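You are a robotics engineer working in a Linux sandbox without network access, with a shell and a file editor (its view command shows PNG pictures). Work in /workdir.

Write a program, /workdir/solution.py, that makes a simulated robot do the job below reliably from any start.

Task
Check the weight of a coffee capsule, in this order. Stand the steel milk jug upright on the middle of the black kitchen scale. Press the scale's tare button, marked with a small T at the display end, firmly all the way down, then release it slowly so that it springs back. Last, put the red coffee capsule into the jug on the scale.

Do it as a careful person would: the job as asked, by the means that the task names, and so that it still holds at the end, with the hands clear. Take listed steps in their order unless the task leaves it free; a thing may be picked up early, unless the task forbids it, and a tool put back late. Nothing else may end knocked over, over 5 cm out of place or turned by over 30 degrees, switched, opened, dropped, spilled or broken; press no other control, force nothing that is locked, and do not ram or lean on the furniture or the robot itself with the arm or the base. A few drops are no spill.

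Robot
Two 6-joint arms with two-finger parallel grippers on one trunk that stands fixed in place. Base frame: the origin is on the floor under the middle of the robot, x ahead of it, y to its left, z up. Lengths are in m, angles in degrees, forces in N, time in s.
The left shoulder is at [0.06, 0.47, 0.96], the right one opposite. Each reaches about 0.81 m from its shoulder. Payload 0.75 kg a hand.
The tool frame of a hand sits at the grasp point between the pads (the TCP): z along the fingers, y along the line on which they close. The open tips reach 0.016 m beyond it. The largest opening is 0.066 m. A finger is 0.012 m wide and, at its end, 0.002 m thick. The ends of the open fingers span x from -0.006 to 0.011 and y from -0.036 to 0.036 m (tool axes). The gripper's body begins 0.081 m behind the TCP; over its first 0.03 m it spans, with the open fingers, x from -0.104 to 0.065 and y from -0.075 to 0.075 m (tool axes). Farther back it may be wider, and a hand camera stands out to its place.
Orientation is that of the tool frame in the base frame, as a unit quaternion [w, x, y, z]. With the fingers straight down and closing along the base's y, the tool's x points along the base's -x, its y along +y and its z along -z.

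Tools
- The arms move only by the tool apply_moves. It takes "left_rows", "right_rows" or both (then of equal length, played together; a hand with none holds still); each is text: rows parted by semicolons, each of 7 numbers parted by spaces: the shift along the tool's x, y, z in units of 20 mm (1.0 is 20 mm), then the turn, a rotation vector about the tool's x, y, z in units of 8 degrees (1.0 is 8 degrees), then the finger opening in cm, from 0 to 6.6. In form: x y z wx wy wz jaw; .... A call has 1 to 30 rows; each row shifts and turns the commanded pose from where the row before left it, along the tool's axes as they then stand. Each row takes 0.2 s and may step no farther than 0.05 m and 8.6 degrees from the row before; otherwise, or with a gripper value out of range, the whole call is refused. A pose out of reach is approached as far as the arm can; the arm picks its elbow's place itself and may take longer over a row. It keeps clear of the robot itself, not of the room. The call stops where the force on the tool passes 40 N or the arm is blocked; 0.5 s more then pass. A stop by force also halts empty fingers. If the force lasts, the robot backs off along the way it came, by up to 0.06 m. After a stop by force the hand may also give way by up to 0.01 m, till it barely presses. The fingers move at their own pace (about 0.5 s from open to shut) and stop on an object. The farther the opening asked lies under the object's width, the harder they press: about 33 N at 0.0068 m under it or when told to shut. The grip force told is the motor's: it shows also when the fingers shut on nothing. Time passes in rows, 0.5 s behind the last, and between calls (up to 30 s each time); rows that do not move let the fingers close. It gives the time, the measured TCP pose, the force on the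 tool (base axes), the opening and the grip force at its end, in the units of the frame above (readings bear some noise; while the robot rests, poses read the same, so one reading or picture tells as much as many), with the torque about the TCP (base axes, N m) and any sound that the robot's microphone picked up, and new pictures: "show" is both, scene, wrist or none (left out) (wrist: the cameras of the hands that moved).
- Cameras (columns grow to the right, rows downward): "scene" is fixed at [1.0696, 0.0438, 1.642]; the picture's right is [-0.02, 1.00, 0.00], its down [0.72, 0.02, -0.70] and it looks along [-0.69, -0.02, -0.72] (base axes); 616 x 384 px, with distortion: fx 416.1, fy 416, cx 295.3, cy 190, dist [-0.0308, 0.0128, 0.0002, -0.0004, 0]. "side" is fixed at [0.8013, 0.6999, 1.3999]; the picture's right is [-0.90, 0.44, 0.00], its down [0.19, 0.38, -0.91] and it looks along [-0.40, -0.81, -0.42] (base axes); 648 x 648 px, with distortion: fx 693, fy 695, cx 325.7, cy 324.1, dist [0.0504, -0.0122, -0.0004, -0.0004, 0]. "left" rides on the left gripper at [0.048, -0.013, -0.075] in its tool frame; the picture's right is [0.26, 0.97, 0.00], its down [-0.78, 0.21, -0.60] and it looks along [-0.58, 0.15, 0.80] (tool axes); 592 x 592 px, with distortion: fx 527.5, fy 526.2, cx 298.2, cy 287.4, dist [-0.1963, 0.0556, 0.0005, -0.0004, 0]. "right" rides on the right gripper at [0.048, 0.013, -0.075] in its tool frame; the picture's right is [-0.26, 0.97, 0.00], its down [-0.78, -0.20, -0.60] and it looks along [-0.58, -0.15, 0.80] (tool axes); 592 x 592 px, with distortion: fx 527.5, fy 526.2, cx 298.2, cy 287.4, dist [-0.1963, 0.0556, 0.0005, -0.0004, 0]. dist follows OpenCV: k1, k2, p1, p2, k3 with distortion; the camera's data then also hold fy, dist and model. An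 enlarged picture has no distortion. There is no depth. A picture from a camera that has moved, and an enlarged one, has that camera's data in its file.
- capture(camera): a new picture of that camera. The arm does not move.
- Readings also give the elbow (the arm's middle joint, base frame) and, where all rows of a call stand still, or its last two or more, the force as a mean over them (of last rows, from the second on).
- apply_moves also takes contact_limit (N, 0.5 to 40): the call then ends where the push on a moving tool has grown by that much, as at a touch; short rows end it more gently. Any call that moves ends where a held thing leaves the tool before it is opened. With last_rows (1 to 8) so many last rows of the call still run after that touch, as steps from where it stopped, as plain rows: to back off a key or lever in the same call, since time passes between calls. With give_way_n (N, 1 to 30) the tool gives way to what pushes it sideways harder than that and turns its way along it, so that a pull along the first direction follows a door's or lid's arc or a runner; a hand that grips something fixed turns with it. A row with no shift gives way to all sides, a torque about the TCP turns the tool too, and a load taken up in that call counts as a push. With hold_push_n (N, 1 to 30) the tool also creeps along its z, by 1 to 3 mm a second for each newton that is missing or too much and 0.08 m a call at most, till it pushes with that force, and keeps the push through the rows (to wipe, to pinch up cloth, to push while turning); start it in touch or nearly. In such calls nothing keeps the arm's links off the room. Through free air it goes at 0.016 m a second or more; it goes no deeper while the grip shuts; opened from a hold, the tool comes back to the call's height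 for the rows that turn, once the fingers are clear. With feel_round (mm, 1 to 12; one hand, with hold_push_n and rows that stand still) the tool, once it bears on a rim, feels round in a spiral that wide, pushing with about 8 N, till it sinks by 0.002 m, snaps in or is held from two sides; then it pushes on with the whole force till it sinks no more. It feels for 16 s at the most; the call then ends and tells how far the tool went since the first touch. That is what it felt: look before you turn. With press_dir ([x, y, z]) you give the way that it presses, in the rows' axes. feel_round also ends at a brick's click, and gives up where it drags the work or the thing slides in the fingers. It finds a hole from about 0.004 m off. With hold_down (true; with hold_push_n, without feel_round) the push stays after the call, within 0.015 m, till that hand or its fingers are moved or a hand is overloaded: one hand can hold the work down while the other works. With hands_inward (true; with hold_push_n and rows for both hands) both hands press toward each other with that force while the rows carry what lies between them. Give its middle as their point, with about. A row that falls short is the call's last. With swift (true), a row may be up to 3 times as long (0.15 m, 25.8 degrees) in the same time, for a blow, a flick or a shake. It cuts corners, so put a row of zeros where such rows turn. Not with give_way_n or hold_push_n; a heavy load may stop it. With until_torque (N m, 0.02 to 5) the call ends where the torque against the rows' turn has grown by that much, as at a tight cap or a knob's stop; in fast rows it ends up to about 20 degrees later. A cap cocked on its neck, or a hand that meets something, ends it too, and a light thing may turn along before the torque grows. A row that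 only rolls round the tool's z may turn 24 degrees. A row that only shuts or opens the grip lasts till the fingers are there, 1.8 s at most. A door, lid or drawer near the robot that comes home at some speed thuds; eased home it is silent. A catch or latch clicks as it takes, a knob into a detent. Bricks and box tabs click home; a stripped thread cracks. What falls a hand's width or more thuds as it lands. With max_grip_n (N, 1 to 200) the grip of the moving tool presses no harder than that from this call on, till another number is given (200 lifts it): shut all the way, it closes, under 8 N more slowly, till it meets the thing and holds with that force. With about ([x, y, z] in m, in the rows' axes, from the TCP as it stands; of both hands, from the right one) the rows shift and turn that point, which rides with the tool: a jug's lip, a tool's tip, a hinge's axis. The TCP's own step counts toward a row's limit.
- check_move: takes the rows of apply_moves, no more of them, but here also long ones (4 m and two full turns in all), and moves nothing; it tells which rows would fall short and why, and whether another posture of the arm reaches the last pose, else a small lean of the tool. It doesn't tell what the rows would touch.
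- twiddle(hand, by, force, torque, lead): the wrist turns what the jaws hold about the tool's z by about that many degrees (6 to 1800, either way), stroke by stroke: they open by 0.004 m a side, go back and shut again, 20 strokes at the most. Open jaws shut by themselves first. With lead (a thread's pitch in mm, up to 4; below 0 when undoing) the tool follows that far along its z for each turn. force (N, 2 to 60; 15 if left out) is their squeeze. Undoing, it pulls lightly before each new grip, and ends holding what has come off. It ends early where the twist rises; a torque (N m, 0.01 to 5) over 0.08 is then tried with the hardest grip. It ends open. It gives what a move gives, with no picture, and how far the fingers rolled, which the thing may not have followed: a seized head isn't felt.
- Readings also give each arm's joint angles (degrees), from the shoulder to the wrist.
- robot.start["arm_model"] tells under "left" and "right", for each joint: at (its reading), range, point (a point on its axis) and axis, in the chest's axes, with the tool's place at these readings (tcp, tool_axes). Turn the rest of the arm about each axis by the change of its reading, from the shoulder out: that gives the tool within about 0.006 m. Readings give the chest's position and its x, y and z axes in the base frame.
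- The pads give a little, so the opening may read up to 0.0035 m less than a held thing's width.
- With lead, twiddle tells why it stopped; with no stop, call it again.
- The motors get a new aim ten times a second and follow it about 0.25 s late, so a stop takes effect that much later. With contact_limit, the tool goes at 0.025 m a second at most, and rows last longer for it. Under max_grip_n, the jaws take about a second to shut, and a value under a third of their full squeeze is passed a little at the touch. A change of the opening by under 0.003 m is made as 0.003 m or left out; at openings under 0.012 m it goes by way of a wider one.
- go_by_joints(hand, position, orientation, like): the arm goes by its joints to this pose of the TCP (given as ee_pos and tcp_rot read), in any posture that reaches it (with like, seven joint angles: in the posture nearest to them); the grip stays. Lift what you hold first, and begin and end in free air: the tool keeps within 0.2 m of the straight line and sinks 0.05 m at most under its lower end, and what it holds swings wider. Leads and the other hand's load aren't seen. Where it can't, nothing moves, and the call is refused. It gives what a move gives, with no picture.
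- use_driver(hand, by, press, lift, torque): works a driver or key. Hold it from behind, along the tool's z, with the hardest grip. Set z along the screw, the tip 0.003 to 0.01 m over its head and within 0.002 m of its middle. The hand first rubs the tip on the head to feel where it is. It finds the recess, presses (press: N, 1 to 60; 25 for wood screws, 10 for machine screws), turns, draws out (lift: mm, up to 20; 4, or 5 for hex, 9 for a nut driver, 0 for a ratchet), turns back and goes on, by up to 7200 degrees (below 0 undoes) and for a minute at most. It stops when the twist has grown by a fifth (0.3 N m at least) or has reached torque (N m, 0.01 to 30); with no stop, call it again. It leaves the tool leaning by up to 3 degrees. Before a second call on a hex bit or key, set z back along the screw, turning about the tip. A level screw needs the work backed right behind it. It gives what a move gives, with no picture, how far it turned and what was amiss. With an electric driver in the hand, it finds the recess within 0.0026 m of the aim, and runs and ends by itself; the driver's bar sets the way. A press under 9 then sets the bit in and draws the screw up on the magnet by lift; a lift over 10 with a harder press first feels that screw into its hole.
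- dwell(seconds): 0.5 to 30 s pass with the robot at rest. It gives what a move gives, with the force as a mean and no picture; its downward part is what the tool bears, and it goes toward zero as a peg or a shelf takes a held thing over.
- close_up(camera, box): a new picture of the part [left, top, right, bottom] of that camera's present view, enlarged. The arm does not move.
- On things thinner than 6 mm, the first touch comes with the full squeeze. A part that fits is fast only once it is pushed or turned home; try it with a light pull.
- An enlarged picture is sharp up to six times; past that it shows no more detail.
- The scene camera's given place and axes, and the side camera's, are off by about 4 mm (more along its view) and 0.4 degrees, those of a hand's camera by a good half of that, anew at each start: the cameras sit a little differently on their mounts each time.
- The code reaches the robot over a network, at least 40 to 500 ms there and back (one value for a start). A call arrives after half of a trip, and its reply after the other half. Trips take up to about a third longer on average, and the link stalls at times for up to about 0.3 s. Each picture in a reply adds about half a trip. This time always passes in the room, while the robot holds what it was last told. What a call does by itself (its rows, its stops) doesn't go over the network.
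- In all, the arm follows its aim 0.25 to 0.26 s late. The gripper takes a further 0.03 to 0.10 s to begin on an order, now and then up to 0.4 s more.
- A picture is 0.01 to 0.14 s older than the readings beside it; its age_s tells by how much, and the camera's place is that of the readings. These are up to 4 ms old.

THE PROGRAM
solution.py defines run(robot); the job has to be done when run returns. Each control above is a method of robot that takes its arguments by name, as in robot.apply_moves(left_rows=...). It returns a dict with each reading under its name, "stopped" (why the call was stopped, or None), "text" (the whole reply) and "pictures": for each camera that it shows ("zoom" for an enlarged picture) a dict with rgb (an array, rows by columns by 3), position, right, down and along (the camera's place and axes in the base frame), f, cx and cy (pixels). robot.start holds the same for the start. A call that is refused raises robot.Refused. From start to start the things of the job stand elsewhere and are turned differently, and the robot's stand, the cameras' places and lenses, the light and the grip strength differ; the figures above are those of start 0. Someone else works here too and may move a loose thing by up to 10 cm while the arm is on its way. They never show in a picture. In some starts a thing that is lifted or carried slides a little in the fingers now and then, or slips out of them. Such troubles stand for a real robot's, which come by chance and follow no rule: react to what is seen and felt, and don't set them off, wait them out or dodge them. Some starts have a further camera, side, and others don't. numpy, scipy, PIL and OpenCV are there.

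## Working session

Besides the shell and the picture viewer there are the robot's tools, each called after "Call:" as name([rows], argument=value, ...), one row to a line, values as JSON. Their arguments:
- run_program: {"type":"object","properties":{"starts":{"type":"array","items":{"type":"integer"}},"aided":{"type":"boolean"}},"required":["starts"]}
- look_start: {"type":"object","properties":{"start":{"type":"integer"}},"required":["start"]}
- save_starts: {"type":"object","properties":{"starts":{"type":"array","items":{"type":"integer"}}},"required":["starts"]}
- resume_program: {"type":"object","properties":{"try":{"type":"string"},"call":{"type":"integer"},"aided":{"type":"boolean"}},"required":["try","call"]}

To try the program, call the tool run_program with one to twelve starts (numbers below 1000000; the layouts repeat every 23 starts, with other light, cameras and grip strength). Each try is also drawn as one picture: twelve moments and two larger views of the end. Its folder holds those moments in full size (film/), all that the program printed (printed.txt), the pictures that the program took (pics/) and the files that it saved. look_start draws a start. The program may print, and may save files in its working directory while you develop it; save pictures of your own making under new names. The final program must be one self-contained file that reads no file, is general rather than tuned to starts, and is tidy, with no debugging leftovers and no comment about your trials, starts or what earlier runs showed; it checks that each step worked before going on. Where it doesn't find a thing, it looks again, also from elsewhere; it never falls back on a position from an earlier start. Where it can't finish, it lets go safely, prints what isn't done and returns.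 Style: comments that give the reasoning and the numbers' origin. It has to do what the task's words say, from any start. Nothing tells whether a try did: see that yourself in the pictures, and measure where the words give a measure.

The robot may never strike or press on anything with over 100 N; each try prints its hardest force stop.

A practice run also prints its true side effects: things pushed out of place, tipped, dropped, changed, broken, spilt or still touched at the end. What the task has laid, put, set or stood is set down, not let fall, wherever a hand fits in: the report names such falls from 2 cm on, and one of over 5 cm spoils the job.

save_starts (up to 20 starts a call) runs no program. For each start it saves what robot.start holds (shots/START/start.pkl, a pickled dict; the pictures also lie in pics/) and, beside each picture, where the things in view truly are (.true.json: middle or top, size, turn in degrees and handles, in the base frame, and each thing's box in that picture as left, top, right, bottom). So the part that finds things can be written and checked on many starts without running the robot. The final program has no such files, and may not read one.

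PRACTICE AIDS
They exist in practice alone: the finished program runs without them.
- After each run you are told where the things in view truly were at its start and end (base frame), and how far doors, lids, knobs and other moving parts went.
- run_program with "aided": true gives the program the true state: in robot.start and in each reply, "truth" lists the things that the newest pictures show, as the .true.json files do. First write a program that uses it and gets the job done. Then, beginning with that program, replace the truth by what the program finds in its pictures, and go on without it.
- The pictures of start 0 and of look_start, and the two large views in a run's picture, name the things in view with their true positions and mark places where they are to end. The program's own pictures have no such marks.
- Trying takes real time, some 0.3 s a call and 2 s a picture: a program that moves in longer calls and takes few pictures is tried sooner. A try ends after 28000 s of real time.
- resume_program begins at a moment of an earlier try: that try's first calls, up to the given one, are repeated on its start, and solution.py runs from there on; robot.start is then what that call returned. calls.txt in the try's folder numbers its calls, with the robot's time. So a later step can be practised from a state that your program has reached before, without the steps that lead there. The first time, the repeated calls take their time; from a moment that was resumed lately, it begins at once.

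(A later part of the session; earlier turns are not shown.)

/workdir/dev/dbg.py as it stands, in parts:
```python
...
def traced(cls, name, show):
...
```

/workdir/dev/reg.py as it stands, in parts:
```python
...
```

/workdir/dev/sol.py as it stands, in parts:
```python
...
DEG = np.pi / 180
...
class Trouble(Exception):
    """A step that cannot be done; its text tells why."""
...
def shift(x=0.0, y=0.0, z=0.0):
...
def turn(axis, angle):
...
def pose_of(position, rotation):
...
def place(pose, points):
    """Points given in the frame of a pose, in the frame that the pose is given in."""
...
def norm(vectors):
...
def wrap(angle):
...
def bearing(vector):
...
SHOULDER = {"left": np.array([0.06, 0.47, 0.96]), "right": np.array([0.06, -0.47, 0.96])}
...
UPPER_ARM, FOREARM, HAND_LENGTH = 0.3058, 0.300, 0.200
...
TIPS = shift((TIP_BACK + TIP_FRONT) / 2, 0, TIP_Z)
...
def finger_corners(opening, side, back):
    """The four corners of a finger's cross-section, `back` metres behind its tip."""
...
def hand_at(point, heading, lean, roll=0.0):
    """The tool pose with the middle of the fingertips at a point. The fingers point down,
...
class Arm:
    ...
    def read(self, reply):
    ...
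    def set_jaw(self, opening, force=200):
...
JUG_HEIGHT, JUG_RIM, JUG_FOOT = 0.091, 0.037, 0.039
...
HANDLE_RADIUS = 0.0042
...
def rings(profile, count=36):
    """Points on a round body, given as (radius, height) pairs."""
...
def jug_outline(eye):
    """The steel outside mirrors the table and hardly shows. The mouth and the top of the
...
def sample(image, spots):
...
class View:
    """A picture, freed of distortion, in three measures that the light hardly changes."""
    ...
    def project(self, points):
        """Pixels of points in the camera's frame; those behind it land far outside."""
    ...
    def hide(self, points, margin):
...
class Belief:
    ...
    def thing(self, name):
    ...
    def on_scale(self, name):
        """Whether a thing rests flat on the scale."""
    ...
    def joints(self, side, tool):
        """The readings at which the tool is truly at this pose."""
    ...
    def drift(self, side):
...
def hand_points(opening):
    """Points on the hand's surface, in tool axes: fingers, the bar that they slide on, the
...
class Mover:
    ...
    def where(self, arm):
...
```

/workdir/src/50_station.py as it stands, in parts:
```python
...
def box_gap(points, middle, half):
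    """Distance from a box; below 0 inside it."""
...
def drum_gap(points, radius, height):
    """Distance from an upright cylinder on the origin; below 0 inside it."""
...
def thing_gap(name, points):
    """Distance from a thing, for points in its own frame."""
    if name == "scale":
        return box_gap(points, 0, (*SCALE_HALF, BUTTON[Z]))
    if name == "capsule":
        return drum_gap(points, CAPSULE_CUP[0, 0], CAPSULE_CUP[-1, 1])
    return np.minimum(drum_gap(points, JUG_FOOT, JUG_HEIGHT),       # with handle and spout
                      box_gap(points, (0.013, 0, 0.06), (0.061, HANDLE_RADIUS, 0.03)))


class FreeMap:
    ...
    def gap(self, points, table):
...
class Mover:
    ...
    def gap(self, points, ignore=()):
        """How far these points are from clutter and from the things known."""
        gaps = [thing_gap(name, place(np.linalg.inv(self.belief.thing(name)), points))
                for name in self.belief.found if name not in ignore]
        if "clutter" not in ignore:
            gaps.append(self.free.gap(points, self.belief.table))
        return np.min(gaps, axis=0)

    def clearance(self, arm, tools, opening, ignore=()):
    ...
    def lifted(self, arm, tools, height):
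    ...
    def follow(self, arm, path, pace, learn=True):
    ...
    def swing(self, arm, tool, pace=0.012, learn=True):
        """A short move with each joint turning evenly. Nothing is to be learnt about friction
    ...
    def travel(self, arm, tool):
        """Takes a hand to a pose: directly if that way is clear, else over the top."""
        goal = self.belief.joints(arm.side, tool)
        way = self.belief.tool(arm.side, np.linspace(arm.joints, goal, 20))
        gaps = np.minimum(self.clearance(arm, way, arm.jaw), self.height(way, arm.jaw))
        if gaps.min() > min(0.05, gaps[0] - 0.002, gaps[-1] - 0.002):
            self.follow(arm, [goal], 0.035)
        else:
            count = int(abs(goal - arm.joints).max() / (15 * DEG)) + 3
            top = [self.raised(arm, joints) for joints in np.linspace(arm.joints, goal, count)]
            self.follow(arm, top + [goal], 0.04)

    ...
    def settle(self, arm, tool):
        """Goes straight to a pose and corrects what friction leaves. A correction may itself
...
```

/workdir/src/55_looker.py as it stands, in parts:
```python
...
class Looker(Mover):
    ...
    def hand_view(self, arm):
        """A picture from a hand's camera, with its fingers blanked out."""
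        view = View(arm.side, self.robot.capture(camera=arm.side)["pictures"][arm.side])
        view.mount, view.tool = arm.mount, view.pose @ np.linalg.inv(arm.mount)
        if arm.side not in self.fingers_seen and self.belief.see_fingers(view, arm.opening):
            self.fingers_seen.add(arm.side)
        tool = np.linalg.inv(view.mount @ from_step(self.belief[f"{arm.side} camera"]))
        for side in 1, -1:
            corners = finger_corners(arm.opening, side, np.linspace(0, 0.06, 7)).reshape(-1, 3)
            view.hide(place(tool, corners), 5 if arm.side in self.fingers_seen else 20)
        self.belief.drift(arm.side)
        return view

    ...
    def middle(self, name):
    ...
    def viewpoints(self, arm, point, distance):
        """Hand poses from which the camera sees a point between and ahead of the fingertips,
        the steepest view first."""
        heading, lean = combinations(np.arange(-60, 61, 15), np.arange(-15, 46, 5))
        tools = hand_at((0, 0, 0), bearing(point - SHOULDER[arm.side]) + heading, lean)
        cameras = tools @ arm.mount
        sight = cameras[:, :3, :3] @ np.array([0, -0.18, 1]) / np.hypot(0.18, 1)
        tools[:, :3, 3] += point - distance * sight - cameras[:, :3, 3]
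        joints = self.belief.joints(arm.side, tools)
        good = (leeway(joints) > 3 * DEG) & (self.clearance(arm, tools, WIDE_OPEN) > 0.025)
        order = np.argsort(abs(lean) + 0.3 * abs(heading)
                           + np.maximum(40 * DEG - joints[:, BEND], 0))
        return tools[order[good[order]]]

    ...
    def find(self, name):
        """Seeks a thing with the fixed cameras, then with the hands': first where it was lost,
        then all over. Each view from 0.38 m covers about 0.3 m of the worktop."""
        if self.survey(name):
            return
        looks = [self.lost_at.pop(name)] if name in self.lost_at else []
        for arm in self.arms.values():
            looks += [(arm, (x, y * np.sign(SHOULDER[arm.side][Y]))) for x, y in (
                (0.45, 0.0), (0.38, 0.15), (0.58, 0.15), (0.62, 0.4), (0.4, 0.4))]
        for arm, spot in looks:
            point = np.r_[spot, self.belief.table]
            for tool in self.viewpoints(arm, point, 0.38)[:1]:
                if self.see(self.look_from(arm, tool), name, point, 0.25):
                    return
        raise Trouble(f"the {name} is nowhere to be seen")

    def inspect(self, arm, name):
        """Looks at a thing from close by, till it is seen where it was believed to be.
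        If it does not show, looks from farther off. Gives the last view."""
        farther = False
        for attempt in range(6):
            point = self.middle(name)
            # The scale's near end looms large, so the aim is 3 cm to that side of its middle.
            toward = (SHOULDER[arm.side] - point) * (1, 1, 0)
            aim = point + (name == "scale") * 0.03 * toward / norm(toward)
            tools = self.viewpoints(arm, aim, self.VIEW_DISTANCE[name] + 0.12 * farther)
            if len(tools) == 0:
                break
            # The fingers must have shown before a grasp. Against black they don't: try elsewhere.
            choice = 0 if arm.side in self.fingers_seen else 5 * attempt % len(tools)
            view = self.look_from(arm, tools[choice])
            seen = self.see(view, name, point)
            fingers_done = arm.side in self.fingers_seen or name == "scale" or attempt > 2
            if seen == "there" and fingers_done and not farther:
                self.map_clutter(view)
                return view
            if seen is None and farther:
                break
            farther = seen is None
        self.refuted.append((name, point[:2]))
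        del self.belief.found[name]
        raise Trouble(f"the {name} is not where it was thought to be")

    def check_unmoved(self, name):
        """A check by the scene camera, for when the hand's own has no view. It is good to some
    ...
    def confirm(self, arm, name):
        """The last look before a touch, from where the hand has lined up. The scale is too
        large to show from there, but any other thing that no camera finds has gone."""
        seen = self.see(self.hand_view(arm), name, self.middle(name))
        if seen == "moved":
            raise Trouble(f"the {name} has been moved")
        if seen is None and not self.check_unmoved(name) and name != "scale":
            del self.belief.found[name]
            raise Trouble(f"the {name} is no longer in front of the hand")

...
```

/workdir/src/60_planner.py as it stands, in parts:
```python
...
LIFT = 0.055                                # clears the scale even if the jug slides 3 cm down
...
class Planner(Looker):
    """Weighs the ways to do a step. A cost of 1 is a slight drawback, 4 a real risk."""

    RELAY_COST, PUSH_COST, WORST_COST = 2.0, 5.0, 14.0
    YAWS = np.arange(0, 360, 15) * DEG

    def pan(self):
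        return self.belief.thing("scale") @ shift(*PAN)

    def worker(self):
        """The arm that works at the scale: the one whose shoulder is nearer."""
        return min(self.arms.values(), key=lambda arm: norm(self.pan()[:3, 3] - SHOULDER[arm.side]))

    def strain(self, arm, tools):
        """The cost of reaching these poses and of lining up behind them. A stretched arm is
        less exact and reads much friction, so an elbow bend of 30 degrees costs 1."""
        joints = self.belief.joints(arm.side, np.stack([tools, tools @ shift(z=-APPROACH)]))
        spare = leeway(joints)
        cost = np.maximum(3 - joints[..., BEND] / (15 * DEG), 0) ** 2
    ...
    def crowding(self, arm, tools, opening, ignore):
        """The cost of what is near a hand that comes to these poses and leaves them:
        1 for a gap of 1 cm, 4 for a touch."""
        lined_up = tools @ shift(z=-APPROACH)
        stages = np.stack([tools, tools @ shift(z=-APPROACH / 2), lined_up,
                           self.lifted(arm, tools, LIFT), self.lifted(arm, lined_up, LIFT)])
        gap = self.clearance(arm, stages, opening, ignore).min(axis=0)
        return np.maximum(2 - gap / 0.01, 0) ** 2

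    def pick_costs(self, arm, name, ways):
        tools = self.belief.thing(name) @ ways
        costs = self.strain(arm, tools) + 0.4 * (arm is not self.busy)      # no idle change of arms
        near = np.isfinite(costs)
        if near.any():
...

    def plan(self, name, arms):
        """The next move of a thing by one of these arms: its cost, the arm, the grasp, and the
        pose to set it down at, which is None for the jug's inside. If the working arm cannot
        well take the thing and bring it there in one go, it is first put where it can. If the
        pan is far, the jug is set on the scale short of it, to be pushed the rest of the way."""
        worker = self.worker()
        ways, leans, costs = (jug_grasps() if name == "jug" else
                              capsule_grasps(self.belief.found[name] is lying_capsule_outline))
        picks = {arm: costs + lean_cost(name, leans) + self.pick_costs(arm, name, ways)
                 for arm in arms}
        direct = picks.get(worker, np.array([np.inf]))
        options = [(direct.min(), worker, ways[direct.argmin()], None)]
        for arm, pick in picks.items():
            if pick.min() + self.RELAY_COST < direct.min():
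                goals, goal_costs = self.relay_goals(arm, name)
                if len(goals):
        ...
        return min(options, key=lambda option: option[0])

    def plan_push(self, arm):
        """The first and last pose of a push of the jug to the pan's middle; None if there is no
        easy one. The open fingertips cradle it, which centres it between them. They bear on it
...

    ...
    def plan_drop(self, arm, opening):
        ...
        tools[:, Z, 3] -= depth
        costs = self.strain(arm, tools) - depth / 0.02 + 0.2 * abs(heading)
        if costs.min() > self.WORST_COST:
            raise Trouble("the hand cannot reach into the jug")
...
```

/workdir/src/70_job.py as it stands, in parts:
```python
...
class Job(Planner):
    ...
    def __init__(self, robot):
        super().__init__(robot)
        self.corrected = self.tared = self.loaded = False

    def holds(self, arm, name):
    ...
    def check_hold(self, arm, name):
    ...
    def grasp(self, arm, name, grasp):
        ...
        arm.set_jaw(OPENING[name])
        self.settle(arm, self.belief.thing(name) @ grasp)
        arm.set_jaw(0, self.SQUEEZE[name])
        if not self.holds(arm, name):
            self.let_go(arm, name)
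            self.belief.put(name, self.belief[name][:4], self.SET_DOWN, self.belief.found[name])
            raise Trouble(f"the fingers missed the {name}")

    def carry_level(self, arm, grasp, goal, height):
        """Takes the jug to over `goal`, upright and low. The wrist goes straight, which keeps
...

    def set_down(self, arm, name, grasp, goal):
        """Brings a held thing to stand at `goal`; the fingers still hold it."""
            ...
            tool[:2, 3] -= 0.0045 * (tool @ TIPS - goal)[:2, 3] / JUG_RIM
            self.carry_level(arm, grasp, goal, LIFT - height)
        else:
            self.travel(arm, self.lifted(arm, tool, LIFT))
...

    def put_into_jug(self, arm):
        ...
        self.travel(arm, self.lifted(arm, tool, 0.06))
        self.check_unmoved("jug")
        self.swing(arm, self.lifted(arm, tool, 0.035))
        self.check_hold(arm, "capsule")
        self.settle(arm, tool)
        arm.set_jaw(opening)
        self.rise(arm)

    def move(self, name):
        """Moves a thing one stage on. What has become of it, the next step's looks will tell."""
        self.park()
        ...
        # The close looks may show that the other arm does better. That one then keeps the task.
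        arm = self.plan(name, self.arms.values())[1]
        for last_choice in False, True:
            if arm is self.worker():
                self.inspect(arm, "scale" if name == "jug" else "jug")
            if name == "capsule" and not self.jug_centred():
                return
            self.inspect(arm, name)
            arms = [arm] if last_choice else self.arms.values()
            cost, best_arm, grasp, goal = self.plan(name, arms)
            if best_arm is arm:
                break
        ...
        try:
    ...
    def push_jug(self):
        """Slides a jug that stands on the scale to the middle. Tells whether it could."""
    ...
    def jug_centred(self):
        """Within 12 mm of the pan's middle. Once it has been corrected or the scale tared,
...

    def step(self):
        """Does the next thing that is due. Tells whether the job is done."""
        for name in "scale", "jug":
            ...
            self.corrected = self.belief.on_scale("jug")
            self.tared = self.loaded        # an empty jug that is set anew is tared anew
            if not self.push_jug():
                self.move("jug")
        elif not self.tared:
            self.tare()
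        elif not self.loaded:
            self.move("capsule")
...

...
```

View /workdir/runs/030_start225/film.png

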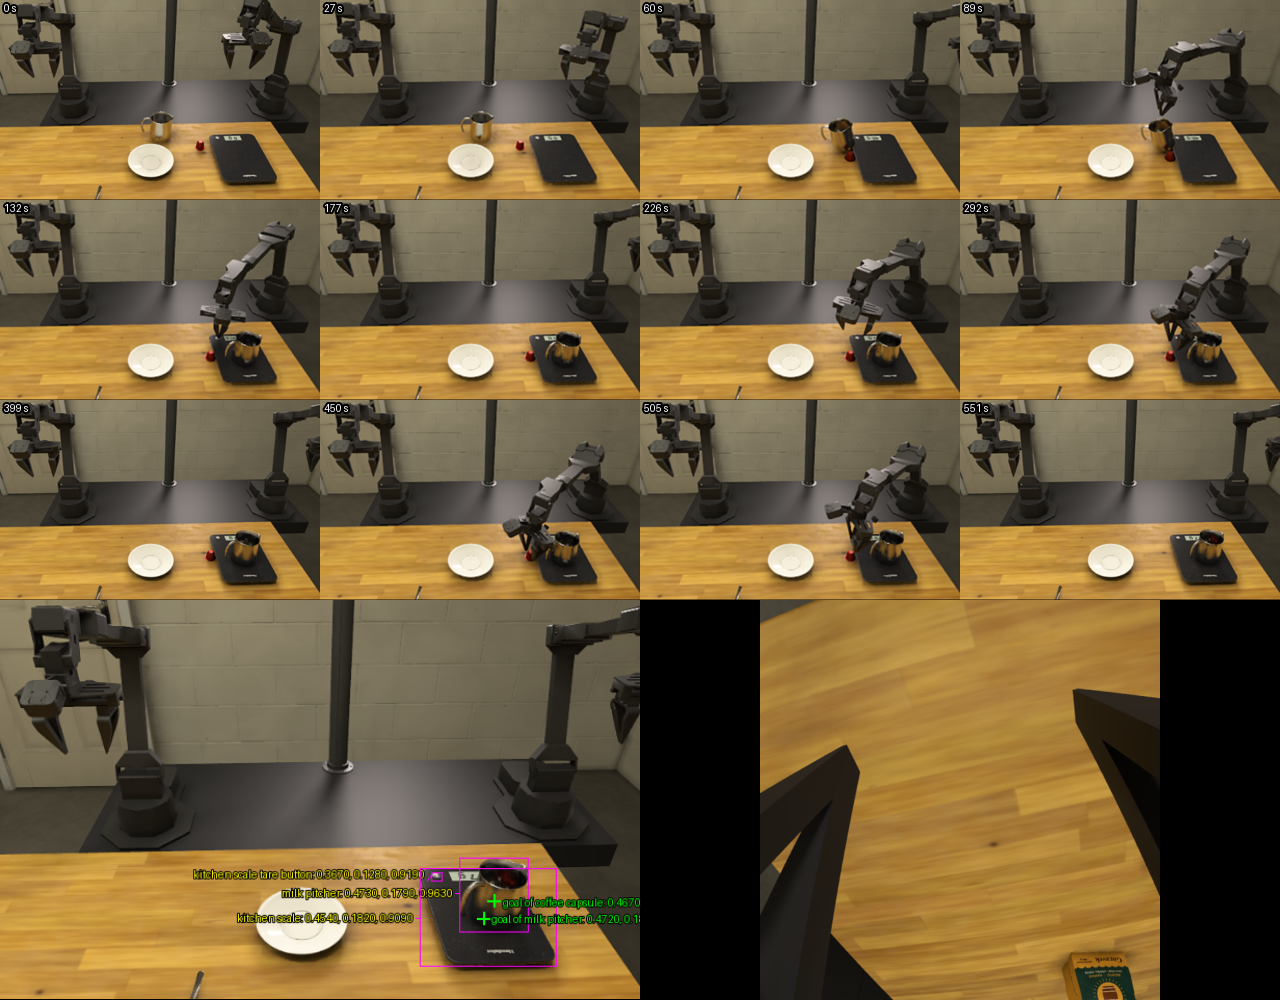

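```bash
cd /workdir && cat > dev/c2.py <<'E'
from reg import *
d=pickle.load(open('runs/030_start228/log.pkl','rb')); st=d['log'][0][2]
w,x,y,z=st['left_tcp_rot']; tool=pose_of(st['left_ee_pos'],Rotation.from_quat([x,y,z,w]))
V=View('left',st['pictures']['left']); mount=np.linalg.inv(tool)@V.pose; tc=np.linalg.inv(mount)
op=.026
for s in 1,-1: V.hide(place(tc,finger_corners(op,s,np.linspace(0,.06,7)).reshape(-1,3)),5)
V.hide(place(tc@shift(.003,0,.008),rings([(.015,-.017),(.023,0),(.015,.017)])),5)
mouth=np.array([0,0,JUG_HEIGHT])
for lean in (0,10,20,30,40,50,60):
    T=hand_at(mouth,0,lean*DEG)@shift(z=.007)
    P=place(T,hand_points(op+.008))-mouth; r=norm(P[:,:2]); over=(r>JUG_RIM-.006)&(r<.085); depth=np.where(over,P[:,2],np.inf).min()-.004; T[2,3]-=depth
    out=[]
    for back,up in ((0,.035),(0,.06),(.02,.02),(.02,.035),(.035,.02),(.035,.035),(.05,.015),(.05,.03),(.07,.02)):
        A=shift(z=up)@T@shift(z=-back); C=A@mount; rim=jug_outline(C[:3,3])[0][1]
        px=V.project(place(np.linalg.inv(C),rim)); e=C[:3,3]-mouth
        out.append('%.2f/%2.0f/%2.0f'%((sample(V.visible,px[None])>.5).mean(),np.arcsin(e[2]/norm(e))/DEG,((A@TIPS)[2,3]-JUG_HEIGHT)*1000))
    print(lean,'depth %.0f'%(depth*1000),*out)
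E
PYTHONPATH=$PYTHONPATH:dev python3 dev/c2.py; grep -h PLAN_DROP runs/02[3-8]*/debug.txt runs/030*/debug.txt | awk '{print $3}' | sort | uniq -c
```

```text
0 depth 13 0.41/66/15 0.41/70/40 0.43/67/20 0.43/70/35 0.43/70/35 0.41/72/50 0.41/71/45 0.40/73/60 0.40/74/70
10 depth 11 0.42/59/17 0.39/64/42 0.44/58/22 0.41/62/37 0.42/61/37 0.40/64/52 0.43/62/46 0.40/64/61 0.40/65/71
20 depth 9 0.44/51/20 0.37/58/45 0.47/50/24 0.40/54/39 0.43/52/38 0.40/56/53 0.44/53/47 0.40/56/62 0.42/56/71
30 depth 3 0.41/45/26 0.37/53/51 0.46/43/28 0.41/47/43 0.46/45/41 0.41/49/56 0.46/45/49 0.42/49/64 0.42/48/72
40 depth 0 0.43/38/29 0.44/47/54 0.50/35/30 0.44/40/45 0.49/36/41 0.46/41/56 0.49/36/48 0.47/41/63 0.49/39/68
50 depth -2 0.48/31/33 0.30/41/58 0.53/27/31 0.58/33/46 0.53/28/40 0.56/33/55 0.56/28/45 0.58/33/60 0.67/31/63
60 depth -5 0.54/24/37 0.00/36/62 0.63/19/32 0.50/25/47 0.72/20/39 0.46/26/54 0.72/19/42 0.51/24/57 0.64/22/57
      3 lean0
      6 lean10
      5 lean20
     17 lean25
     11 lean30
      5 lean35
      3 lean45
      3 lean5
     12 lean50
     11 lean55
      3 lean60
```

```bash
cd /workdir && cat > dev/ed1.py <<'E'
import re
def sub(f, a, b):
    s=open('src/'+f).read(); assert s.count(a)==1,(f,a,s.count(a)); open('src/'+f,'w').write(s.replace(a,b))

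# ---- clearance
sub('50_station.py','''    return np.minimum(drum_gap(points, JUG_FOOT, JUG_HEIGHT),       # with handle and spout
                      box_gap(points, (0.013, 0, 0.06), (0.061, HANDLE_RADIUS, 0.03)))
''','''    # Handle and spout count as a slab 2 cm thick, too thick to pass between the hand's points.
    return np.minimum(drum_gap(points, JUG_FOOT, JUG_HEIGHT),
                      box_gap(points, (0.013, 0, 0.06), (0.061, 0.01, 0.03)))
''')
sub('50_station.py','''        """Takes a hand to a pose: directly if that way is clear, else over the top."""
''','''        """Takes a hand to a pose: directly if that way is clear, else over the top. While the
        jug's place is not known, no low way counts as clear."""
''')
sub('50_station.py','''        if gaps.min() > min(0.05, gaps[0] - 0.002, gaps[-1] - 0.002):
''','''        if "jug" in self.belief.found and gaps.min() > min(0.05, gaps[[0, -1]].min() - 0.002):
''')

# ---- looking
sub('55_looker.py','''        """A picture from a hand's camera, with its fingers blanked out."""
''','''        """A picture from a hand's camera, with its fingers and what they hold blanked out."""
''')
sub('55_looker.py','''        self.belief.drift(arm.side)
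''','''        if arm.jaw == 0:                    # a ball round the capsule, however it sits
            ball = rings([(0.015, -0.024), (0.023, -0.007), (0.015, 0.01)])
            view.hide(place(tool @ TIPS, ball), 5)
        self.belief.drift(arm.side)
''')
sub('55_looker.py','''        the steepest view first."""
''','''        the steepest view first, and last those that the jug would block."""
''')
sub('55_looker.py','''        order = np.argsort(abs(lean) + 0.3 * abs(heading)
''','''        past = self.gap(point - np.linspace(0.03, distance)[:, None, None] * sight, ["clutter"])
        order = np.argsort(abs(lean) + 0.3 * abs(heading) + 3 * (past.min(axis=0) < 0.005)
''')
sub('55_looker.py','''        raise Trouble(f"the {name} is nowhere to be seen")
''','''        self.refuted.clear()                # it may only have been hidden from the close look
        raise Trouble(f"the {name} is nowhere to be seen")
''')
sub('55_looker.py','''        raise Trouble(f"the {name} is not where it was thought to be")
''','''        raise Trouble(f"the hand's camera does not find the {name} where it was thought to be")
''')
sub('55_looker.py','''        """The last look before a touch, from where the hand has lined up. The scale is too
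        large to show from there, but any other thing that no camera finds has gone."""
''','''        """The last look before a touch or a release, from where the hand has lined up. The scale
        is too large to show from there, but any other thing that no camera finds has gone."""
''')

# ---- planning
sub('60_planner.py','''    YAWS = np.arange(0, 360, 15) * DEG

''','''    YAWS = np.arange(0, 360, 15) * DEG

    def __init__(self, robot):
        super().__init__(robot)
        self.failed_poses = []              # from which a grasp or a release has not come off

''')
sub('60_planner.py','''        1 for a gap of 1 cm, 4 for a touch."""
''','''        1 for a gap of 1 cm, 4 for a touch, and 1 more for each millimetre of overlap."""
''')
sub('60_planner.py','''        return np.maximum(2 - gap / 0.01, 0) ** 2

    def pick_costs(self, arm, name, ways):
        tools = self.belief.thing(name) @ ways
        costs = self.strain(arm, tools) + 0.4 * (arm is not self.busy)      # no idle change of arms
''','''        return np.maximum(2 - gap / 0.01, 0) ** 2 + np.maximum(-gap / 0.001, 0)

    def repetition(self, tools):
        """The cost of trying again, within about 25 degrees, what has failed before."""
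        hand = hand_points(0)
        return sum(2.0 * (norm(place(tools - failed, hand)).max(axis=-1) < 0.08)
                   for failed in self.failed_poses)

    def pick_costs(self, arm, name, ways):
        tools = self.belief.thing(name) @ ways
        costs = self.strain(arm, tools) + self.repetition(tools)
        costs += 0.4 * (arm is not self.busy)       # no idle change of arms
''')
sub('60_planner.py','''    def plan(self, name, arms):
        """The next move of a thing by one of these arms: its cost, the arm, the grasp, and the
        pose to set it down at, which is None for the jug's inside. If the working arm cannot
        well take the thing and bring it there in one go, it is first put where it can. If the
        pan is far, the jug is set on the scale short of it, to be pushed the rest of the way."""
''','''    def plan(self, name, arms, aside):
        """The next move of a thing by one of these arms: its cost, the arm, the grasp, and the
        pose to set it down at, which is None for the jug's inside. If the working arm cannot
        well take the thing and bring it there in one go, or if it is to go `aside`, it is put
        where that arm can take it. If the pan is far, the jug is set on the scale short of it,
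        to be pushed the rest of the way."""
''')
sub('60_planner.py','''        direct = picks.get(worker, np.array([np.inf]))
''','''        direct = picks[worker] if worker in picks and not aside else np.array([np.inf])
''')
sub('60_planner.py','''    def plan_push(self, arm):
''','''    def plan_carry(self, arm, grasp, goal, height):
        """The hand's poses that take the jug to `height` over `goal`, upright and low. The hand
        turns the way that its roll joint allows. The wrist goes straight, which keeps it in
        reach, but for a detour that keeps the jug over bare worktop: falling on the scale's edge
        or a saucer it would tip, and it would shoot the capsule away."""
        start = self.where(arm) @ np.linalg.inv(grasp)
        start = shift(*start[:2, 3], goal[Z, 3]) @ turn(Z, bearing(start[:3, X]))
        wrists = np.array([start, goal]) @ grasp @ shift(z=-HAND_LENGTH)
        waist = bearing(wrists[:, :3, 3] - SHOULDER[arm.side])
        yaw = np.diff(waist + wrap(bearing(-wrists[:, :3, X]) - waist))[0]
        way = (goal - start)[:3, 3]
        part = np.linspace(0, 1, int(max(abs(yaw) / (6 * DEG), norm(way) / 0.02)) + 2)
        path = turn(Z, part * yaw) @ wrists[0]
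        path[:, :3, 3] = np.linspace(*wrists[:, :3, 3], len(part))
        # A detour is a bow and an S, in parts of the way's length; the first is none at all.
        sizes = np.array([0, 1, -1, 2, -2, 3, -3, 4, -4, 5, -5])
        bow, ess = np.reshape(np.meshgrid(0.08 * sizes, 0.04 * sizes), (2, -1, 1))
        aside = bow * np.sin(np.pi * part) + ess * np.sin(2 * np.pi * part)
        tools = shift(aside * way[Y], -aside * way[X]) @ path @ shift(z=HAND_LENGTH)
        below = (tools @ np.linalg.inv(grasp))[..., :3, 3]
        below[..., Z] = self.belief.table
        # What lies within 2 cm of the foot counts as under it, and the capsule counts most.
        gaps = self.gap(below), self.gap(below, ["scale", "clutter"])
        anything, capsule = np.clip(1 - (np.array(gaps) - JUG_FOOT) / 0.02, 0, 1)
        risk = (0.3 + anything + 5 * capsule) * norm(np.gradient(below, axis=1)) / 0.02
        tools = self.lifted(arm, tools, height)
        return tools[np.argmin(risk.sum(axis=1) + self.strain(arm, tools).max(axis=1))]

    def plan_push(self, arm):
''')
sub('60_planner.py','''        costs = self.strain(arm, tools) - depth / 0.02 + 0.2 * abs(heading)
''','''        costs = self.strain(arm, tools) + self.repetition(tools) - depth / 0.02 + 0.2 * abs(heading)
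''')
sub('50_station.py','''        return np.min(gaps, axis=0)
''','''        return np.min([np.full(points.shape[:-1], np.inf), *gaps], axis=0)
''')

# ---- job
s=open('src/70_job.py').read()
a=s.index('    def carry_level'); b=s.index('    def set_down'); open('src/70_job.py','w').write(s[:a]+s[b:])
sub('70_job.py','''            self.carry_level(arm, grasp, goal, LIFT - height)
''','''            path = self.plan_carry(arm, grasp, goal, LIFT - height)
            self.follow(arm, self.belief.joints(arm.side, path), 0.035)
''')
sub('70_job.py','''        self.corrected = self.tared = self.loaded = False
''','''        self.corrected = self.tared = self.loaded = self.clearing = False
''')
sub('70_job.py','''        self.settle(arm, self.belief.thing(name) @ grasp)
        arm.set_jaw(0, self.SQUEEZE[name])
''','''        tool = self.belief.thing(name) @ grasp
        self.failed_poses.append(tool)      # till it has proved good
        self.settle(arm, tool)
        arm.set_jaw(0, self.SQUEEZE[name])
''')
sub('70_job.py','''            raise Trouble(f"the fingers missed the {name}")
''','''            raise Trouble(f"the fingers missed the {name}")
        self.failed_poses.pop()
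''')
sub('70_job.py','''        self.check_unmoved("jug")
        self.swing(arm, self.lifted(arm, tool, 0.035))
        self.check_hold(arm, "capsule")
        self.settle(arm, tool)
''','''        # Just clear of the rim, the hand's camera still sees two fifths of it past the capsule.
        self.swing(arm, self.lifted(arm, tool, 0.035))
        self.check_hold(arm, "capsule")
        over_mouth = shift(*-self.middle("jug")) @ tool
        self.failed_poses.append(tool)
        self.confirm(arm, "jug")
        self.settle(arm, shift(*self.middle("jug")) @ over_mouth)
        self.failed_poses.pop()
''')
sub('70_job.py','''    def move(self, name):
''','''    def move(self, name, aside=False):
''')
sub('70_job.py','''        arm = self.plan(name, self.arms.values())[1]
        for last_choice in False, True:
            if arm is self.worker():
                self.inspect(arm, "scale" if name == "jug" else "jug")
            if name == "capsule" and not self.jug_centred():
                return
            self.inspect(arm, name)
            arms = [arm] if last_choice else self.arms.values()
            cost, best_arm, grasp, goal = self.plan(name, arms)
''','''        cost, arm, *_ = self.plan(name, self.arms.values(), aside)
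        for last_choice in False, True:
            if not aside:
                self.check_room(name, cost)
                if arm is self.worker():
                    self.inspect(arm, "scale" if name == "jug" else "jug")
                if name == "capsule" and not self.jug_centred():
                    return
            self.inspect(arm, name)
            arms = [arm] if last_choice else self.arms.values()
            cost, best_arm, grasp, goal = self.plan(name, arms, aside)
''')
E
python3 dev/ed1.py && grep -n "def move" -A45 src/70_job.py
```

```text
78:    def move(self, name, aside=False):
79-        """Moves a thing one stage on. What has become of it, the next step's looks will tell."""
80-        self.park()
81-        self.free = FreeMap()
82-        for camera in self.fixed_views:
83-            self.map_clutter(self.fixed_view(camera))
84-        # The close looks may show that the other arm does better. That one then keeps the task.
85-        cost, arm, *_ = self.plan(name, self.arms.values(), aside)
86-        for last_choice in False, True:
87-            if not aside:
88-                self.check_room(name, cost)
89-                if arm is self.worker():
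90-                    self.inspect(arm, "scale" if name == "jug" else "jug")
91-                if name == "capsule" and not self.jug_centred():
92-                    return
93-            self.inspect(arm, name)
94-            arms = [arm] if last_choice else self.arms.values()
95-            cost, best_arm, grasp, goal = self.plan(name, arms, aside)
96-            if best_arm is arm:
97-                break
98-            arm = best_arm
99-        if cost > self.WORST_COST:
100-            raise Trouble(f"neither hand has a safe way to move the {name}")
101-        self.grasp(arm, name, grasp)
102-        origin = self.belief.thing(name)
103-        del self.belief.found[name]
104-        try:
105-            self.swing(arm, self.lifted(arm, origin @ grasp, LIFT))
106-            self.check_hold(arm, name)
107-            if goal is None:
108-                self.put_into_jug(arm)
109-            else:
110-                self.set_down(arm, name, grasp, goal)
111-                self.let_go(arm, name)
112-        except Trouble:
113-            self.belief.found.pop(name, None)
114-            self.lost_at[name] = arm, self.where(arm)[:2, 3]
115-            if self.holds(arm, name):       # where it came from, there is room and the arm reaches
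116-                self.swing(arm, self.lifted(arm, self.where(arm), 0.03))
117-                self.set_down(arm, name, grasp, origin)
118-                self.let_go(arm, name)
119-            raise
120-
121-    def push_jug(self):
122-        """Slides a jug that stands on the scale to the middle. Tells whether it could."""
123-        arm = self.worker()
```

```bash
cd /workdir && cat > dev/ed2.py <<'E'
exec(open('dev/ed1.py').read().split('# ---- clearance')[0])
sub('70_job.py','''        cost, arm, *_ = self.plan(name, self.arms.values(), aside)
        for last_choice in False, True:
            if not aside:
                self.check_room(name, cost)
                if arm is self.worker():
                    self.inspect(arm, "scale" if name == "jug" else "jug")
                if name == "capsule" and not self.jug_centred():
                    return
''','''        arm = self.plan(name, self.arms.values(), aside)[1]
        for last_choice in False, True:
            if arm is self.worker() and not aside:
                self.inspect(arm, "scale" if name == "jug" else "jug")
                if name == "capsule" and not self.jug_centred():
                    return
''')
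sub('70_job.py','''    def step(self):
''','''    def capsule_in_the_way(self):
        """Whether it has fallen on the scale and would be tared away with the jug, or lies
        within a hand's width of the jug with no room for a good grasp."""
        if not self.tared:
            return self.belief.on_scale("capsule")
        return (norm((self.belief.thing("capsule") - self.pan())[:2, 3]) < JUG_FOOT + 0.09
                and self.plan("capsule", self.arms.values(), False)[0] > 9)

    def clear_scale(self):
        """Sets the jug aside, and then the capsule, to begin anew."""
        name = "jug" if self.belief.on_scale("jug") else "capsule"
        self.clearing, self.tared = True, False
        self.move(name, aside=True)
        self.clearing = name == "jug"

    def step(self):
''')
sub('70_job.py','''            self.tared = self.loaded        # an empty jug that is set anew is tared anew
            if not self.push_jug():
''','''            self.tared = self.loaded        # an empty jug that is set anew is tared anew
        if not self.loaded and (self.clearing or self.capsule_in_the_way()):
            self.clear_scale()
        elif not self.jug_centred():
            if not self.push_jug():
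''')
sub('60_planner.py','''        """The cost of trying again, within about 25 degrees, what has failed before."""
        hand = hand_points(0)
        return sum(2.0 * (norm(place(tools - failed, hand)).max(axis=-1) < 0.08)
                   for failed in self.failed_poses)
''','''        """The cost of trying a pose again: 1 for each failure within about 25 degrees of it."""
        return sum(norm(place(tools - failed, hand_points(0))).max(axis=-1) < 0.08
                   for failed in self.failed_poses)
''')
E
python3 dev/ed2.py && cat >> dev/dbg.py <<'E'
def _carry(s, a, r):
    b = (r @ np.linalg.inv(a[1]))[:, :3, 3].copy(); b[:, 2] = s.belief.table; d = b[-1] - b[0]
    off = np.cross(d / norm(d), b - b[0])[:, 2] * 1000
    return f"n{len(r)} aside {off.min():.0f}..{off.max():.0f} capsule gap {1000 * (s.gap(b, ['scale', 'clutter']).min() - JUG_FOOT):.0f} bend {(s.belief.joints(a[0].side, r)[:, 2] / DEG).min():.0f}"
traced(Job, 'plan_carry', _carry)
traced(Job, 'clear_scale', lambda s, a, r: '')
E
cat dev/drop.py; dev/build.sh dev/dbg.py; awk 'length>100' src/*.py; python3 -c "import solution"
```

```text
# ================= development only: let the jug go over an edge once
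_set_down = Job.set_down; DROPPED = []
def set_down(s, arm, name, grasp, goal):
    if name == 'jug' and not DROPPED and goal[2, 3] > s.belief.table + .01:
        DROPPED.append(1)
        rng = np.random.default_rng(int(s.robot.start['pictures']['scene']['rgb'].sum()))
        here = (s.where(arm) @ np.linalg.inv(grasp))[:3, 3]
        line = np.linspace(here, goal[:3, 3], 200); line[:, 2] = s.belief.table + .01
        gaps = thing_gap('scale', place(np.linalg.inv(s.belief.thing('scale')), line))
        near = norm(line[:, :2] - s.belief['capsule'][:2])
        out = rng.uniform(0.0, 0.03)
        if near.min() < .035: spot = line[near.argmin()]; what = f'capsule {near.min()*1000:.0f}'
        else: spot = line[np.argmax(gaps < out)]; what = f'edge {out*1000:.0f}'
        g = goal.copy(); g[:2, 3] = spot[:2]
        s.carry_level(arm, grasp, g, LIFT - SCALE_TOP)
        arm.set_jaw(0.02); say('DROP over', what); print('DROP over', what)
        raise Trouble('dropped on purpose')
    return _set_down(s, arm, name, grasp, goal)
Job.set_down = set_down
```

Call:
run_program(starts=[219,225,228,231,232,233,234,235], aided=true)

```text
start 219: the program ran to its end; ended at 185 s after 98 calls; force stops 0; side effects: none; picture: runs/031_start219/film.png
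truly, at the start (base frame, m): milk pitcher middle [0.459, -0.115, 0.945], turned 146.0 degrees; kitchen scale pan top [0.692, 0.18, 0.918], turned -90.0 degrees; kitchen scale tare button middle [0.588, 0.125, 0.919], slid to -0.0 (shut 0.0, open 0.002); coffee capsule middle [0.506, 0.001, 0.913], turned 61.0 degrees
truly, at the end (base frame, m): milk pitcher middle [0.687, 0.195, 0.963], turned 114.0 degrees; kitchen scale pan top [0.692, 0.18, 0.918], turned -90.0 degrees; kitchen scale tare button middle [0.588, 0.125, 0.919], slid to -0.0 (shut 0.0, open 0.002); coffee capsule middle [0.706, 0.172, 0.936], turned 42.0 degrees
truly, parts that move: kitchen scale tare button slides from 0 (shut) to 2 (open) mm: -0 at the start, -0 to 2 on the way, -0 at the end
Done.

start 225: the program ran to its end; ended at 161 s after 86 calls; force stops 0; side effects: none; picture: runs/031_start225/film.png
truly, at the start (base frame, m): milk pitcher middle [0.329, -0.097, 0.945], turned -92.0 degrees; kitchen scale pan top [0.472, 0.18, 0.918], turned -90.0 degrees; kitchen scale tare button middle [0.368, 0.125, 0.919], slid to -0.0 (shut 0.0, open 0.002); coffee capsule middle [0.392, 0.057, 0.913], turned -122.0 degrees; kitchen scale middle [0.454, 0.18, 0.909], turned -90.0 degrees; saucer middle [0.464, -0.12, 0.91], turned -90.0 degrees
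truly, at the end (base frame, m): milk pitcher middle [0.486, 0.163, 0.963], turned -65.0 degrees; kitchen scale pan top [0.472, 0.18, 0.918], turned -90.0 degrees; kitchen scale tare button middle [0.368, 0.125, 0.919], slid to -0.0 (shut 0.0, open 0.002); coffee capsule middle [0.465, 0.182, 0.935], turned -104.0 degrees; kitchen scale middle [0.454, 0.18, 0.909], turned -90.0 degrees
truly, parts that move: kitchen scale tare button slides from 0 (shut) to 2 (open) mm: -0 at the start, -0 to 2 on the way, -0 at the end
Trouble: the capsule has been moved.
Done.

start 228: the program ran to its end; ended at 206 s after 109 calls; force stops 0; side effects: none; picture: runs/031_start228/film.png
truly, at the start (base frame, m): milk pitcher middle [0.432, -0.093, 0.945], turned -68.0 degrees; kitchen scale pan top [0.628, 0.093, 0.918], turned -90.0 degrees; kitchen scale tare button middle [0.524, 0.038, 0.919], slid to -0.0 (shut 0.0, open 0.002); coffee capsule middle [0.626, -0.074, 0.913], turned -148.0 degrees; kitchen scale middle [0.61, 0.093, 0.909], turned -90.0 degrees
truly, at the end (base frame, m): milk pitcher middle [0.64, 0.081, 0.963], turned -57.0 degrees; kitchen scale pan top [0.628, 0.093, 0.918], turned -90.0 degrees; kitchen scale tare button middle [0.524, 0.038, 0.919], slid to -0.0 (shut 0.0, open 0.002); coffee capsule middle [0.619, 0.098, 0.936], turned -136.0 degrees; teaspoon middle [0.62, -0.48, 0.907], turned -6.0 degrees
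truly, parts that move: kitchen scale tare button slides from 0 (shut) to 2 (open) mm: -0 at the start, -0 to 2 on the way, -0 at the end
Trouble: the jug has been moved.
Done.

start 231: the program ran to its end; ended at 197 s after 102 calls; force stops 0; side effects: none; picture: runs/031_start231/film.png
truly, at the start (base frame, m): milk pitcher middle [0.313, -0.128, 0.945], turned -135.0 degrees; kitchen scale pan top [0.628, 0.078, 0.918], turned -90.0 degrees; kitchen scale tare button middle [0.524, 0.023, 0.919], slid to -0.0 (shut 0.0, open 0.002); coffee capsule middle [0.541, -0.082, 0.913], turned -24.0 degrees
truly, at the end (base frame, m): milk pitcher middle [0.636, 0.059, 0.963], turned -75.0 degrees; kitchen scale pan top [0.628, 0.078, 0.918], turned -90.0 degrees; kitchen scale tare button middle [0.524, 0.023, 0.919], slid to -0.0 (shut 0.0, open 0.002); coffee capsule middle [0.621, 0.07, 0.936], turned 39.0 degrees; teaspoon middle [0.62, -0.48, 0.907], turned -6.0 degrees
truly, parts that move: kitchen scale tare button slides from 0 (shut) to 2 (open) mm: -0 at the start, -0 to 2 on the way, -0 at the end
Trouble: the left arm stopped in row 5 (left hand): the held thing left the tool; the commanded pose is now the measured one.
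Done.

start 232: the program ran to its end; ended at 258 s after 124 calls; force stops 0; side effects: none; picture: runs/031_start232/film.png
truly, at the start (base frame, m): milk pitcher middle [0.452, -0.164, 0.945], turned -52.0 degrees; kitchen scale pan top [0.616, 0.03, 0.918], turned -90.0 degrees; kitchen scale tare button middle [0.512, -0.025, 0.919], slid to -0.0 (shut 0.0, open 0.002); coffee capsule middle [0.666, -0.11, 0.913], turned -135.0 degrees; saucer middle [0.608, -0.27, 0.91], turned -90.0 degrees
truly, at the end (base frame, m): milk pitcher middle [0.627, -0.002, 0.963], turned -84.0 degrees; kitchen scale pan top [0.616, 0.03, 0.918], turned -90.0 degrees; kitchen scale tare button middle [0.512, -0.025, 0.919], slid to -0.0 (shut 0.0, open 0.002); coffee capsule middle [0.631, 0.013, 0.935], turned -76.0 degrees
truly, parts that move: kitchen scale tare button slides from 0 (shut) to 2 (open) mm: -0 at the start, -0 to 2 on the way, -0 at the end
Trouble: the jug is no longer in front of the hand.
Done.

start 233: the program ran to its end; ended at 195 s after 118 calls; force stops 0; side effects: none; picture: runs/031_start233/film.png
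truly, at the start (base frame, m): milk pitcher middle [0.365, -0.148, 0.945], turned -30.0 degrees; kitchen scale pan top [0.551, 0.08, 0.918], turned -90.0 degrees; kitchen scale tare button middle [0.447, 0.025, 0.919], slid to -0.0 (shut 0.0, open 0.002); coffee capsule middle [0.541, -0.098, 0.913], turned -130.0 degrees; saucer middle [0.543, -0.22, 0.91], turned -90.0 degrees; kitchen scale middle [0.533, 0.08, 0.909], turned -90.0 degrees
truly, at the end (base frame, m): milk pitcher middle [0.567, 0.072, 0.963], turned -30.0 degrees; kitchen scale pan top [0.551, 0.08, 0.918], turned -90.0 degrees; kitchen scale tare button middle [0.447, 0.025, 0.919], slid to -0.0 (shut 0.0, open 0.002); coffee capsule middle [0.55, 0.09, 0.936], turned -114.0 degrees; saucer middle [0.543, -0.22, 0.91], turned -90.0 degrees; teaspoon middle [0.62, -0.38, 0.907], turned -6.0 degrees
truly, parts that move: kitchen scale tare button slides from 0 (shut) to 2 (open) mm: -0 at the start, -0 to 2 on the way, -0 at the end
Done.

start 234: the program ran to its end; ended at 139 s after 90 calls; force stops 0; side effects: none; picture: runs/031_start234/film.png
truly, at the start (base frame, m): milk pitcher middle [0.398, 0.062, 0.945], turned 137.0 degrees; kitchen scale pan top [0.594, 0.23, 0.918], turned -90.0 degrees; kitchen scale tare button middle [0.49, 0.175, 0.919], slid to -0.0 (shut 0.0, open 0.002); coffee capsule middle [0.503, 0.085, 0.913], turned -62.0 degrees; kitchen scale middle [0.576, 0.23, 0.909], turned -90.0 degrees
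truly, at the end (base frame, m): milk pitcher middle [0.593, 0.231, 0.963], turned 130.0 degrees; kitchen scale pan top [0.594, 0.23, 0.918], turned -90.0 degrees; kitchen scale tare button middle [0.49, 0.175, 0.919], slid to -0.0 (shut 0.0, open 0.002); coffee capsule middle [0.621, 0.225, 0.936], turned 12.0 degrees; kitchen scale middle [0.576, 0.23, 0.909], turned -90.0 degrees
truly, parts that move: kitchen scale tare button slides from 0 (shut) to 2 (open) mm: -0 at the start, -0 to 2 on the way, -0 at the end
Trouble: the capsule is no longer in front of the hand.
Done.

start 235: the program ran to its end; ended at 121 s after 77 calls; force stops 0; side effects: none; picture: runs/031_start235/film.png
truly, at the start (base frame, m): milk pitcher middle [0.386, -0.026, 0.945], turned -163.0 degrees; kitchen scale pan top [0.628, 0.197, 0.918], turned -90.0 degrees; kitchen scale tare button middle [0.524, 0.142, 0.919], slid to -0.0 (shut 0.0, open 0.002); coffee capsule middle [0.445, 0.106, 0.913], turned 42.0 degrees; kitchen scale middle [0.61, 0.197, 0.909], turned -90.0 degrees
truly, at the end (base frame, m): milk pitcher middle [0.613, 0.2, 0.963], turned 164.0 degrees; kitchen scale pan top [0.628, 0.197, 0.918], turned -90.0 degrees; kitchen scale tare button middle [0.524, 0.142, 0.919], slid to -0.0 (shut 0.0, open 0.002); coffee capsule middle [0.622, 0.209, 0.936], turned 95.0 degrees
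truly, parts that move: kitchen scale tare button slides from 0 (shut) to 2 (open) mm: -0 at the start, -0 to 2 on the way, -0 at the end
Done.
```

```bash
cd /workdir && cat > dev/s2.sh <<'E'
#!/bin/bash
cd /workdir; for d in $(ls -d runs/$1_* | sort -t t -k3 -n); do echo "== $d $(tail -1 $d/printed.txt)"; grep -E "PLAN_CARRY|TARE|CLEAR_SC|PLAN_PUSH" $d/debug.txt | cut -c1-110; grep -A8 PLAN_DROP $d/debug.txt | grep -E "PLAN_DROP|SEE.*jug" | cut -c1-130; done
E
chmod +x dev/s2.sh; dev/s2.sh 031
cat > dev/offs.py <<'E'
import pickle,sys,glob,numpy as np
rows=[]
for r in sorted(glob.glob('runs/0*_start*')):
    if not int(sys.argv[1])<=int(r[5:8])<=int(sys.argv[2]) or r[5:8]=='027': continue
    try: d=pickle.load(open(r+'/log.pkl','rb'))
    except Exception: continue
    t=d['sees'][-1]['truth']
    if 'jug' not in t or 'scale' not in t: continue
    s=t['scale']; pan=s[:2]+.018*np.array([np.cos(s[2]),np.sin(s[2])]); o=(t['jug'][:2]-pan)*1000; y=t['jug'][2]
    h=np.array([np.cos(y),np.sin(y)]); u=pan-np.array([.06,.47]); u/=np.linalg.norm(u)
    if np.linalg.norm(o)<40: rows.append([np.linalg.norm(o),o@h,h[0]*o[1]-h[1]*o[0],o@u,u[0]*o[1]-u[1]*o[0],np.linalg.norm(o+17.5*h)])
    if np.linalg.norm(o)>11: print(r,np.round(o))
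rows=np.array(rows); np.set_printoptions(precision=1,suppress=True)
print(len(rows),'dist, along handle, across, outward, sideways, bbox');print(rows.mean(0),rows.std(0),abs(rows).max(0),sep='\n')
E
python3 dev/offs.py 23 31
```

```text
== runs/031_start219 Done.
PLAN_CARRY #19 n8 aside -0..21 capsule gap 35 bend 48
PLAN_CARRY #38 n18 aside 0..58 capsule gap 22 bend 36
TARE off [ 0.1 -1.7] true [ 2.1 -1. ]
PLAN_DROP #82 lean55 bend48 roll-3
 #86 SEE left jug there 0.96/0.5  chg [0.1 0.1 0.1] err [-4.3  3.7 -1.4] (0.963, 0) table 899.9
== runs/031_start225 Done.
PLAN_CARRY #20 n16 aside -76..0 capsule gap 28 bend 41
TARE off [ 6.3 -4.5] true [ 6.6 -1.1]
PLAN_DROP #70 lean10 bend56 roll1
 #74 SEE left jug there 0.86/0.3  chg [-0.2  0.2  0. ] err [-1.8 -1.3  0.8] (0.963, 0) table 899.5
== runs/031_start228 Done.
PLAN_CARRY #31 n15 aside -0..0 capsule gap 94 bend 27
TARE off [1.8 0.8] true [2.5 2.7]
PLAN_DROP #92 lean50 bend42 roll-3
 #96 SEE left jug there 0.75/0.5  chg [ 0.2 -0.1 -0.1] err [ 4.7 -6.7 -0.9] (0.963, 0) table 902.2
== runs/031_start231 Done.
PLAN_CARRY #22 n19 aside -0..11 capsule gap 43 bend 28
TARE off [ 3.3 -2.7] true [ 3.5 -2.1]
PLAN_DROP #63 lean50 bend43 roll-5
PLAN_DROP #85 lean50 bend43 roll-5
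 #89 SEE left jug there 0.67/0.5  chg [-0.   0.1 -0. ] err [-3.9  1.8 -0.1] (0.963, 0) table 898.2
== runs/031_start232 Done.
PLAN_CARRY #30 n9 aside -62..0 capsule gap 160 bend 51
PLAN_CARRY #50 n13 aside -9..9 capsule gap 89 bend 33
TARE off [  7.4 -12. ] true [  8.9 -14.6]
PLAN_DROP #108 lean60 bend40 roll3
 #112 SEE left jug there 0.85/0.5  chg [-0.2  0.  -0. ] err [1.5 3.  1.6] (0.963, 0) table 898.0
== runs/031_start233 Done.
PLAN_CARRY #22 n16 aside -31..0 capsule gap 27 bend 33
TARE off [0.9 0.6] true [0.8 0.7]
PLAN_DROP #102 lean35 bend47 roll-2
 #106 SEE left jug there 0.82/0.4  chg [-0.2  0.2 -0. ] err [-2.3 -2.  -0.5] (0.963, 0) table 897.8
== runs/031_start234 Done.
PLAN_CARRY #20 n14 aside 0..45 capsule gap 26 bend 46
TARE off [  9.1 -11.3] true [ 10.2 -12.4]
PLAN_DROP #74 lean25 bend44 roll-2
 #78 SEE left jug there 0.92/0.3  chg [-0.2 -0.1  0. ] err [-4.1  4.5  3.2] (0.963, 0) table 899.5
== runs/031_start235 Done.
PLAN_CARRY #21 n17 aside -55..0 capsule gap 56 bend 36
TARE off [ 1.1 -1. ] true [ 1.8 -1.8]
PLAN_DROP #60 lean35 bend42 roll-3
 #64 SEE left jug there 0.74/0.3  chg [-0.2 -0.2  0. ] err [6.7 2.1 0.2] (0.963, 0) table 899.3
runs/023_start71 [  8. -12.]
runs/023_start77 [ 8. -9.]
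runs/024_start104 [  7. -11.]
runs/025_start114 [ 7. -9.]
runs/026_start132 [ -52. -112.]
runs/030_start225 [-5. 13.]
runs/031_start232 [  9. -15.]
runs/031_start234 [ 10. -12.]
79 dist, along handle, across, outward, sideways, bbox
[ 5.3 -0.8  0.   3.5  0.1 17. ]
[3.6 5.6 3.1 4.4 3.1 5.5]
[17.2 16.1  9.5 16.2  8.2 33.8]
```

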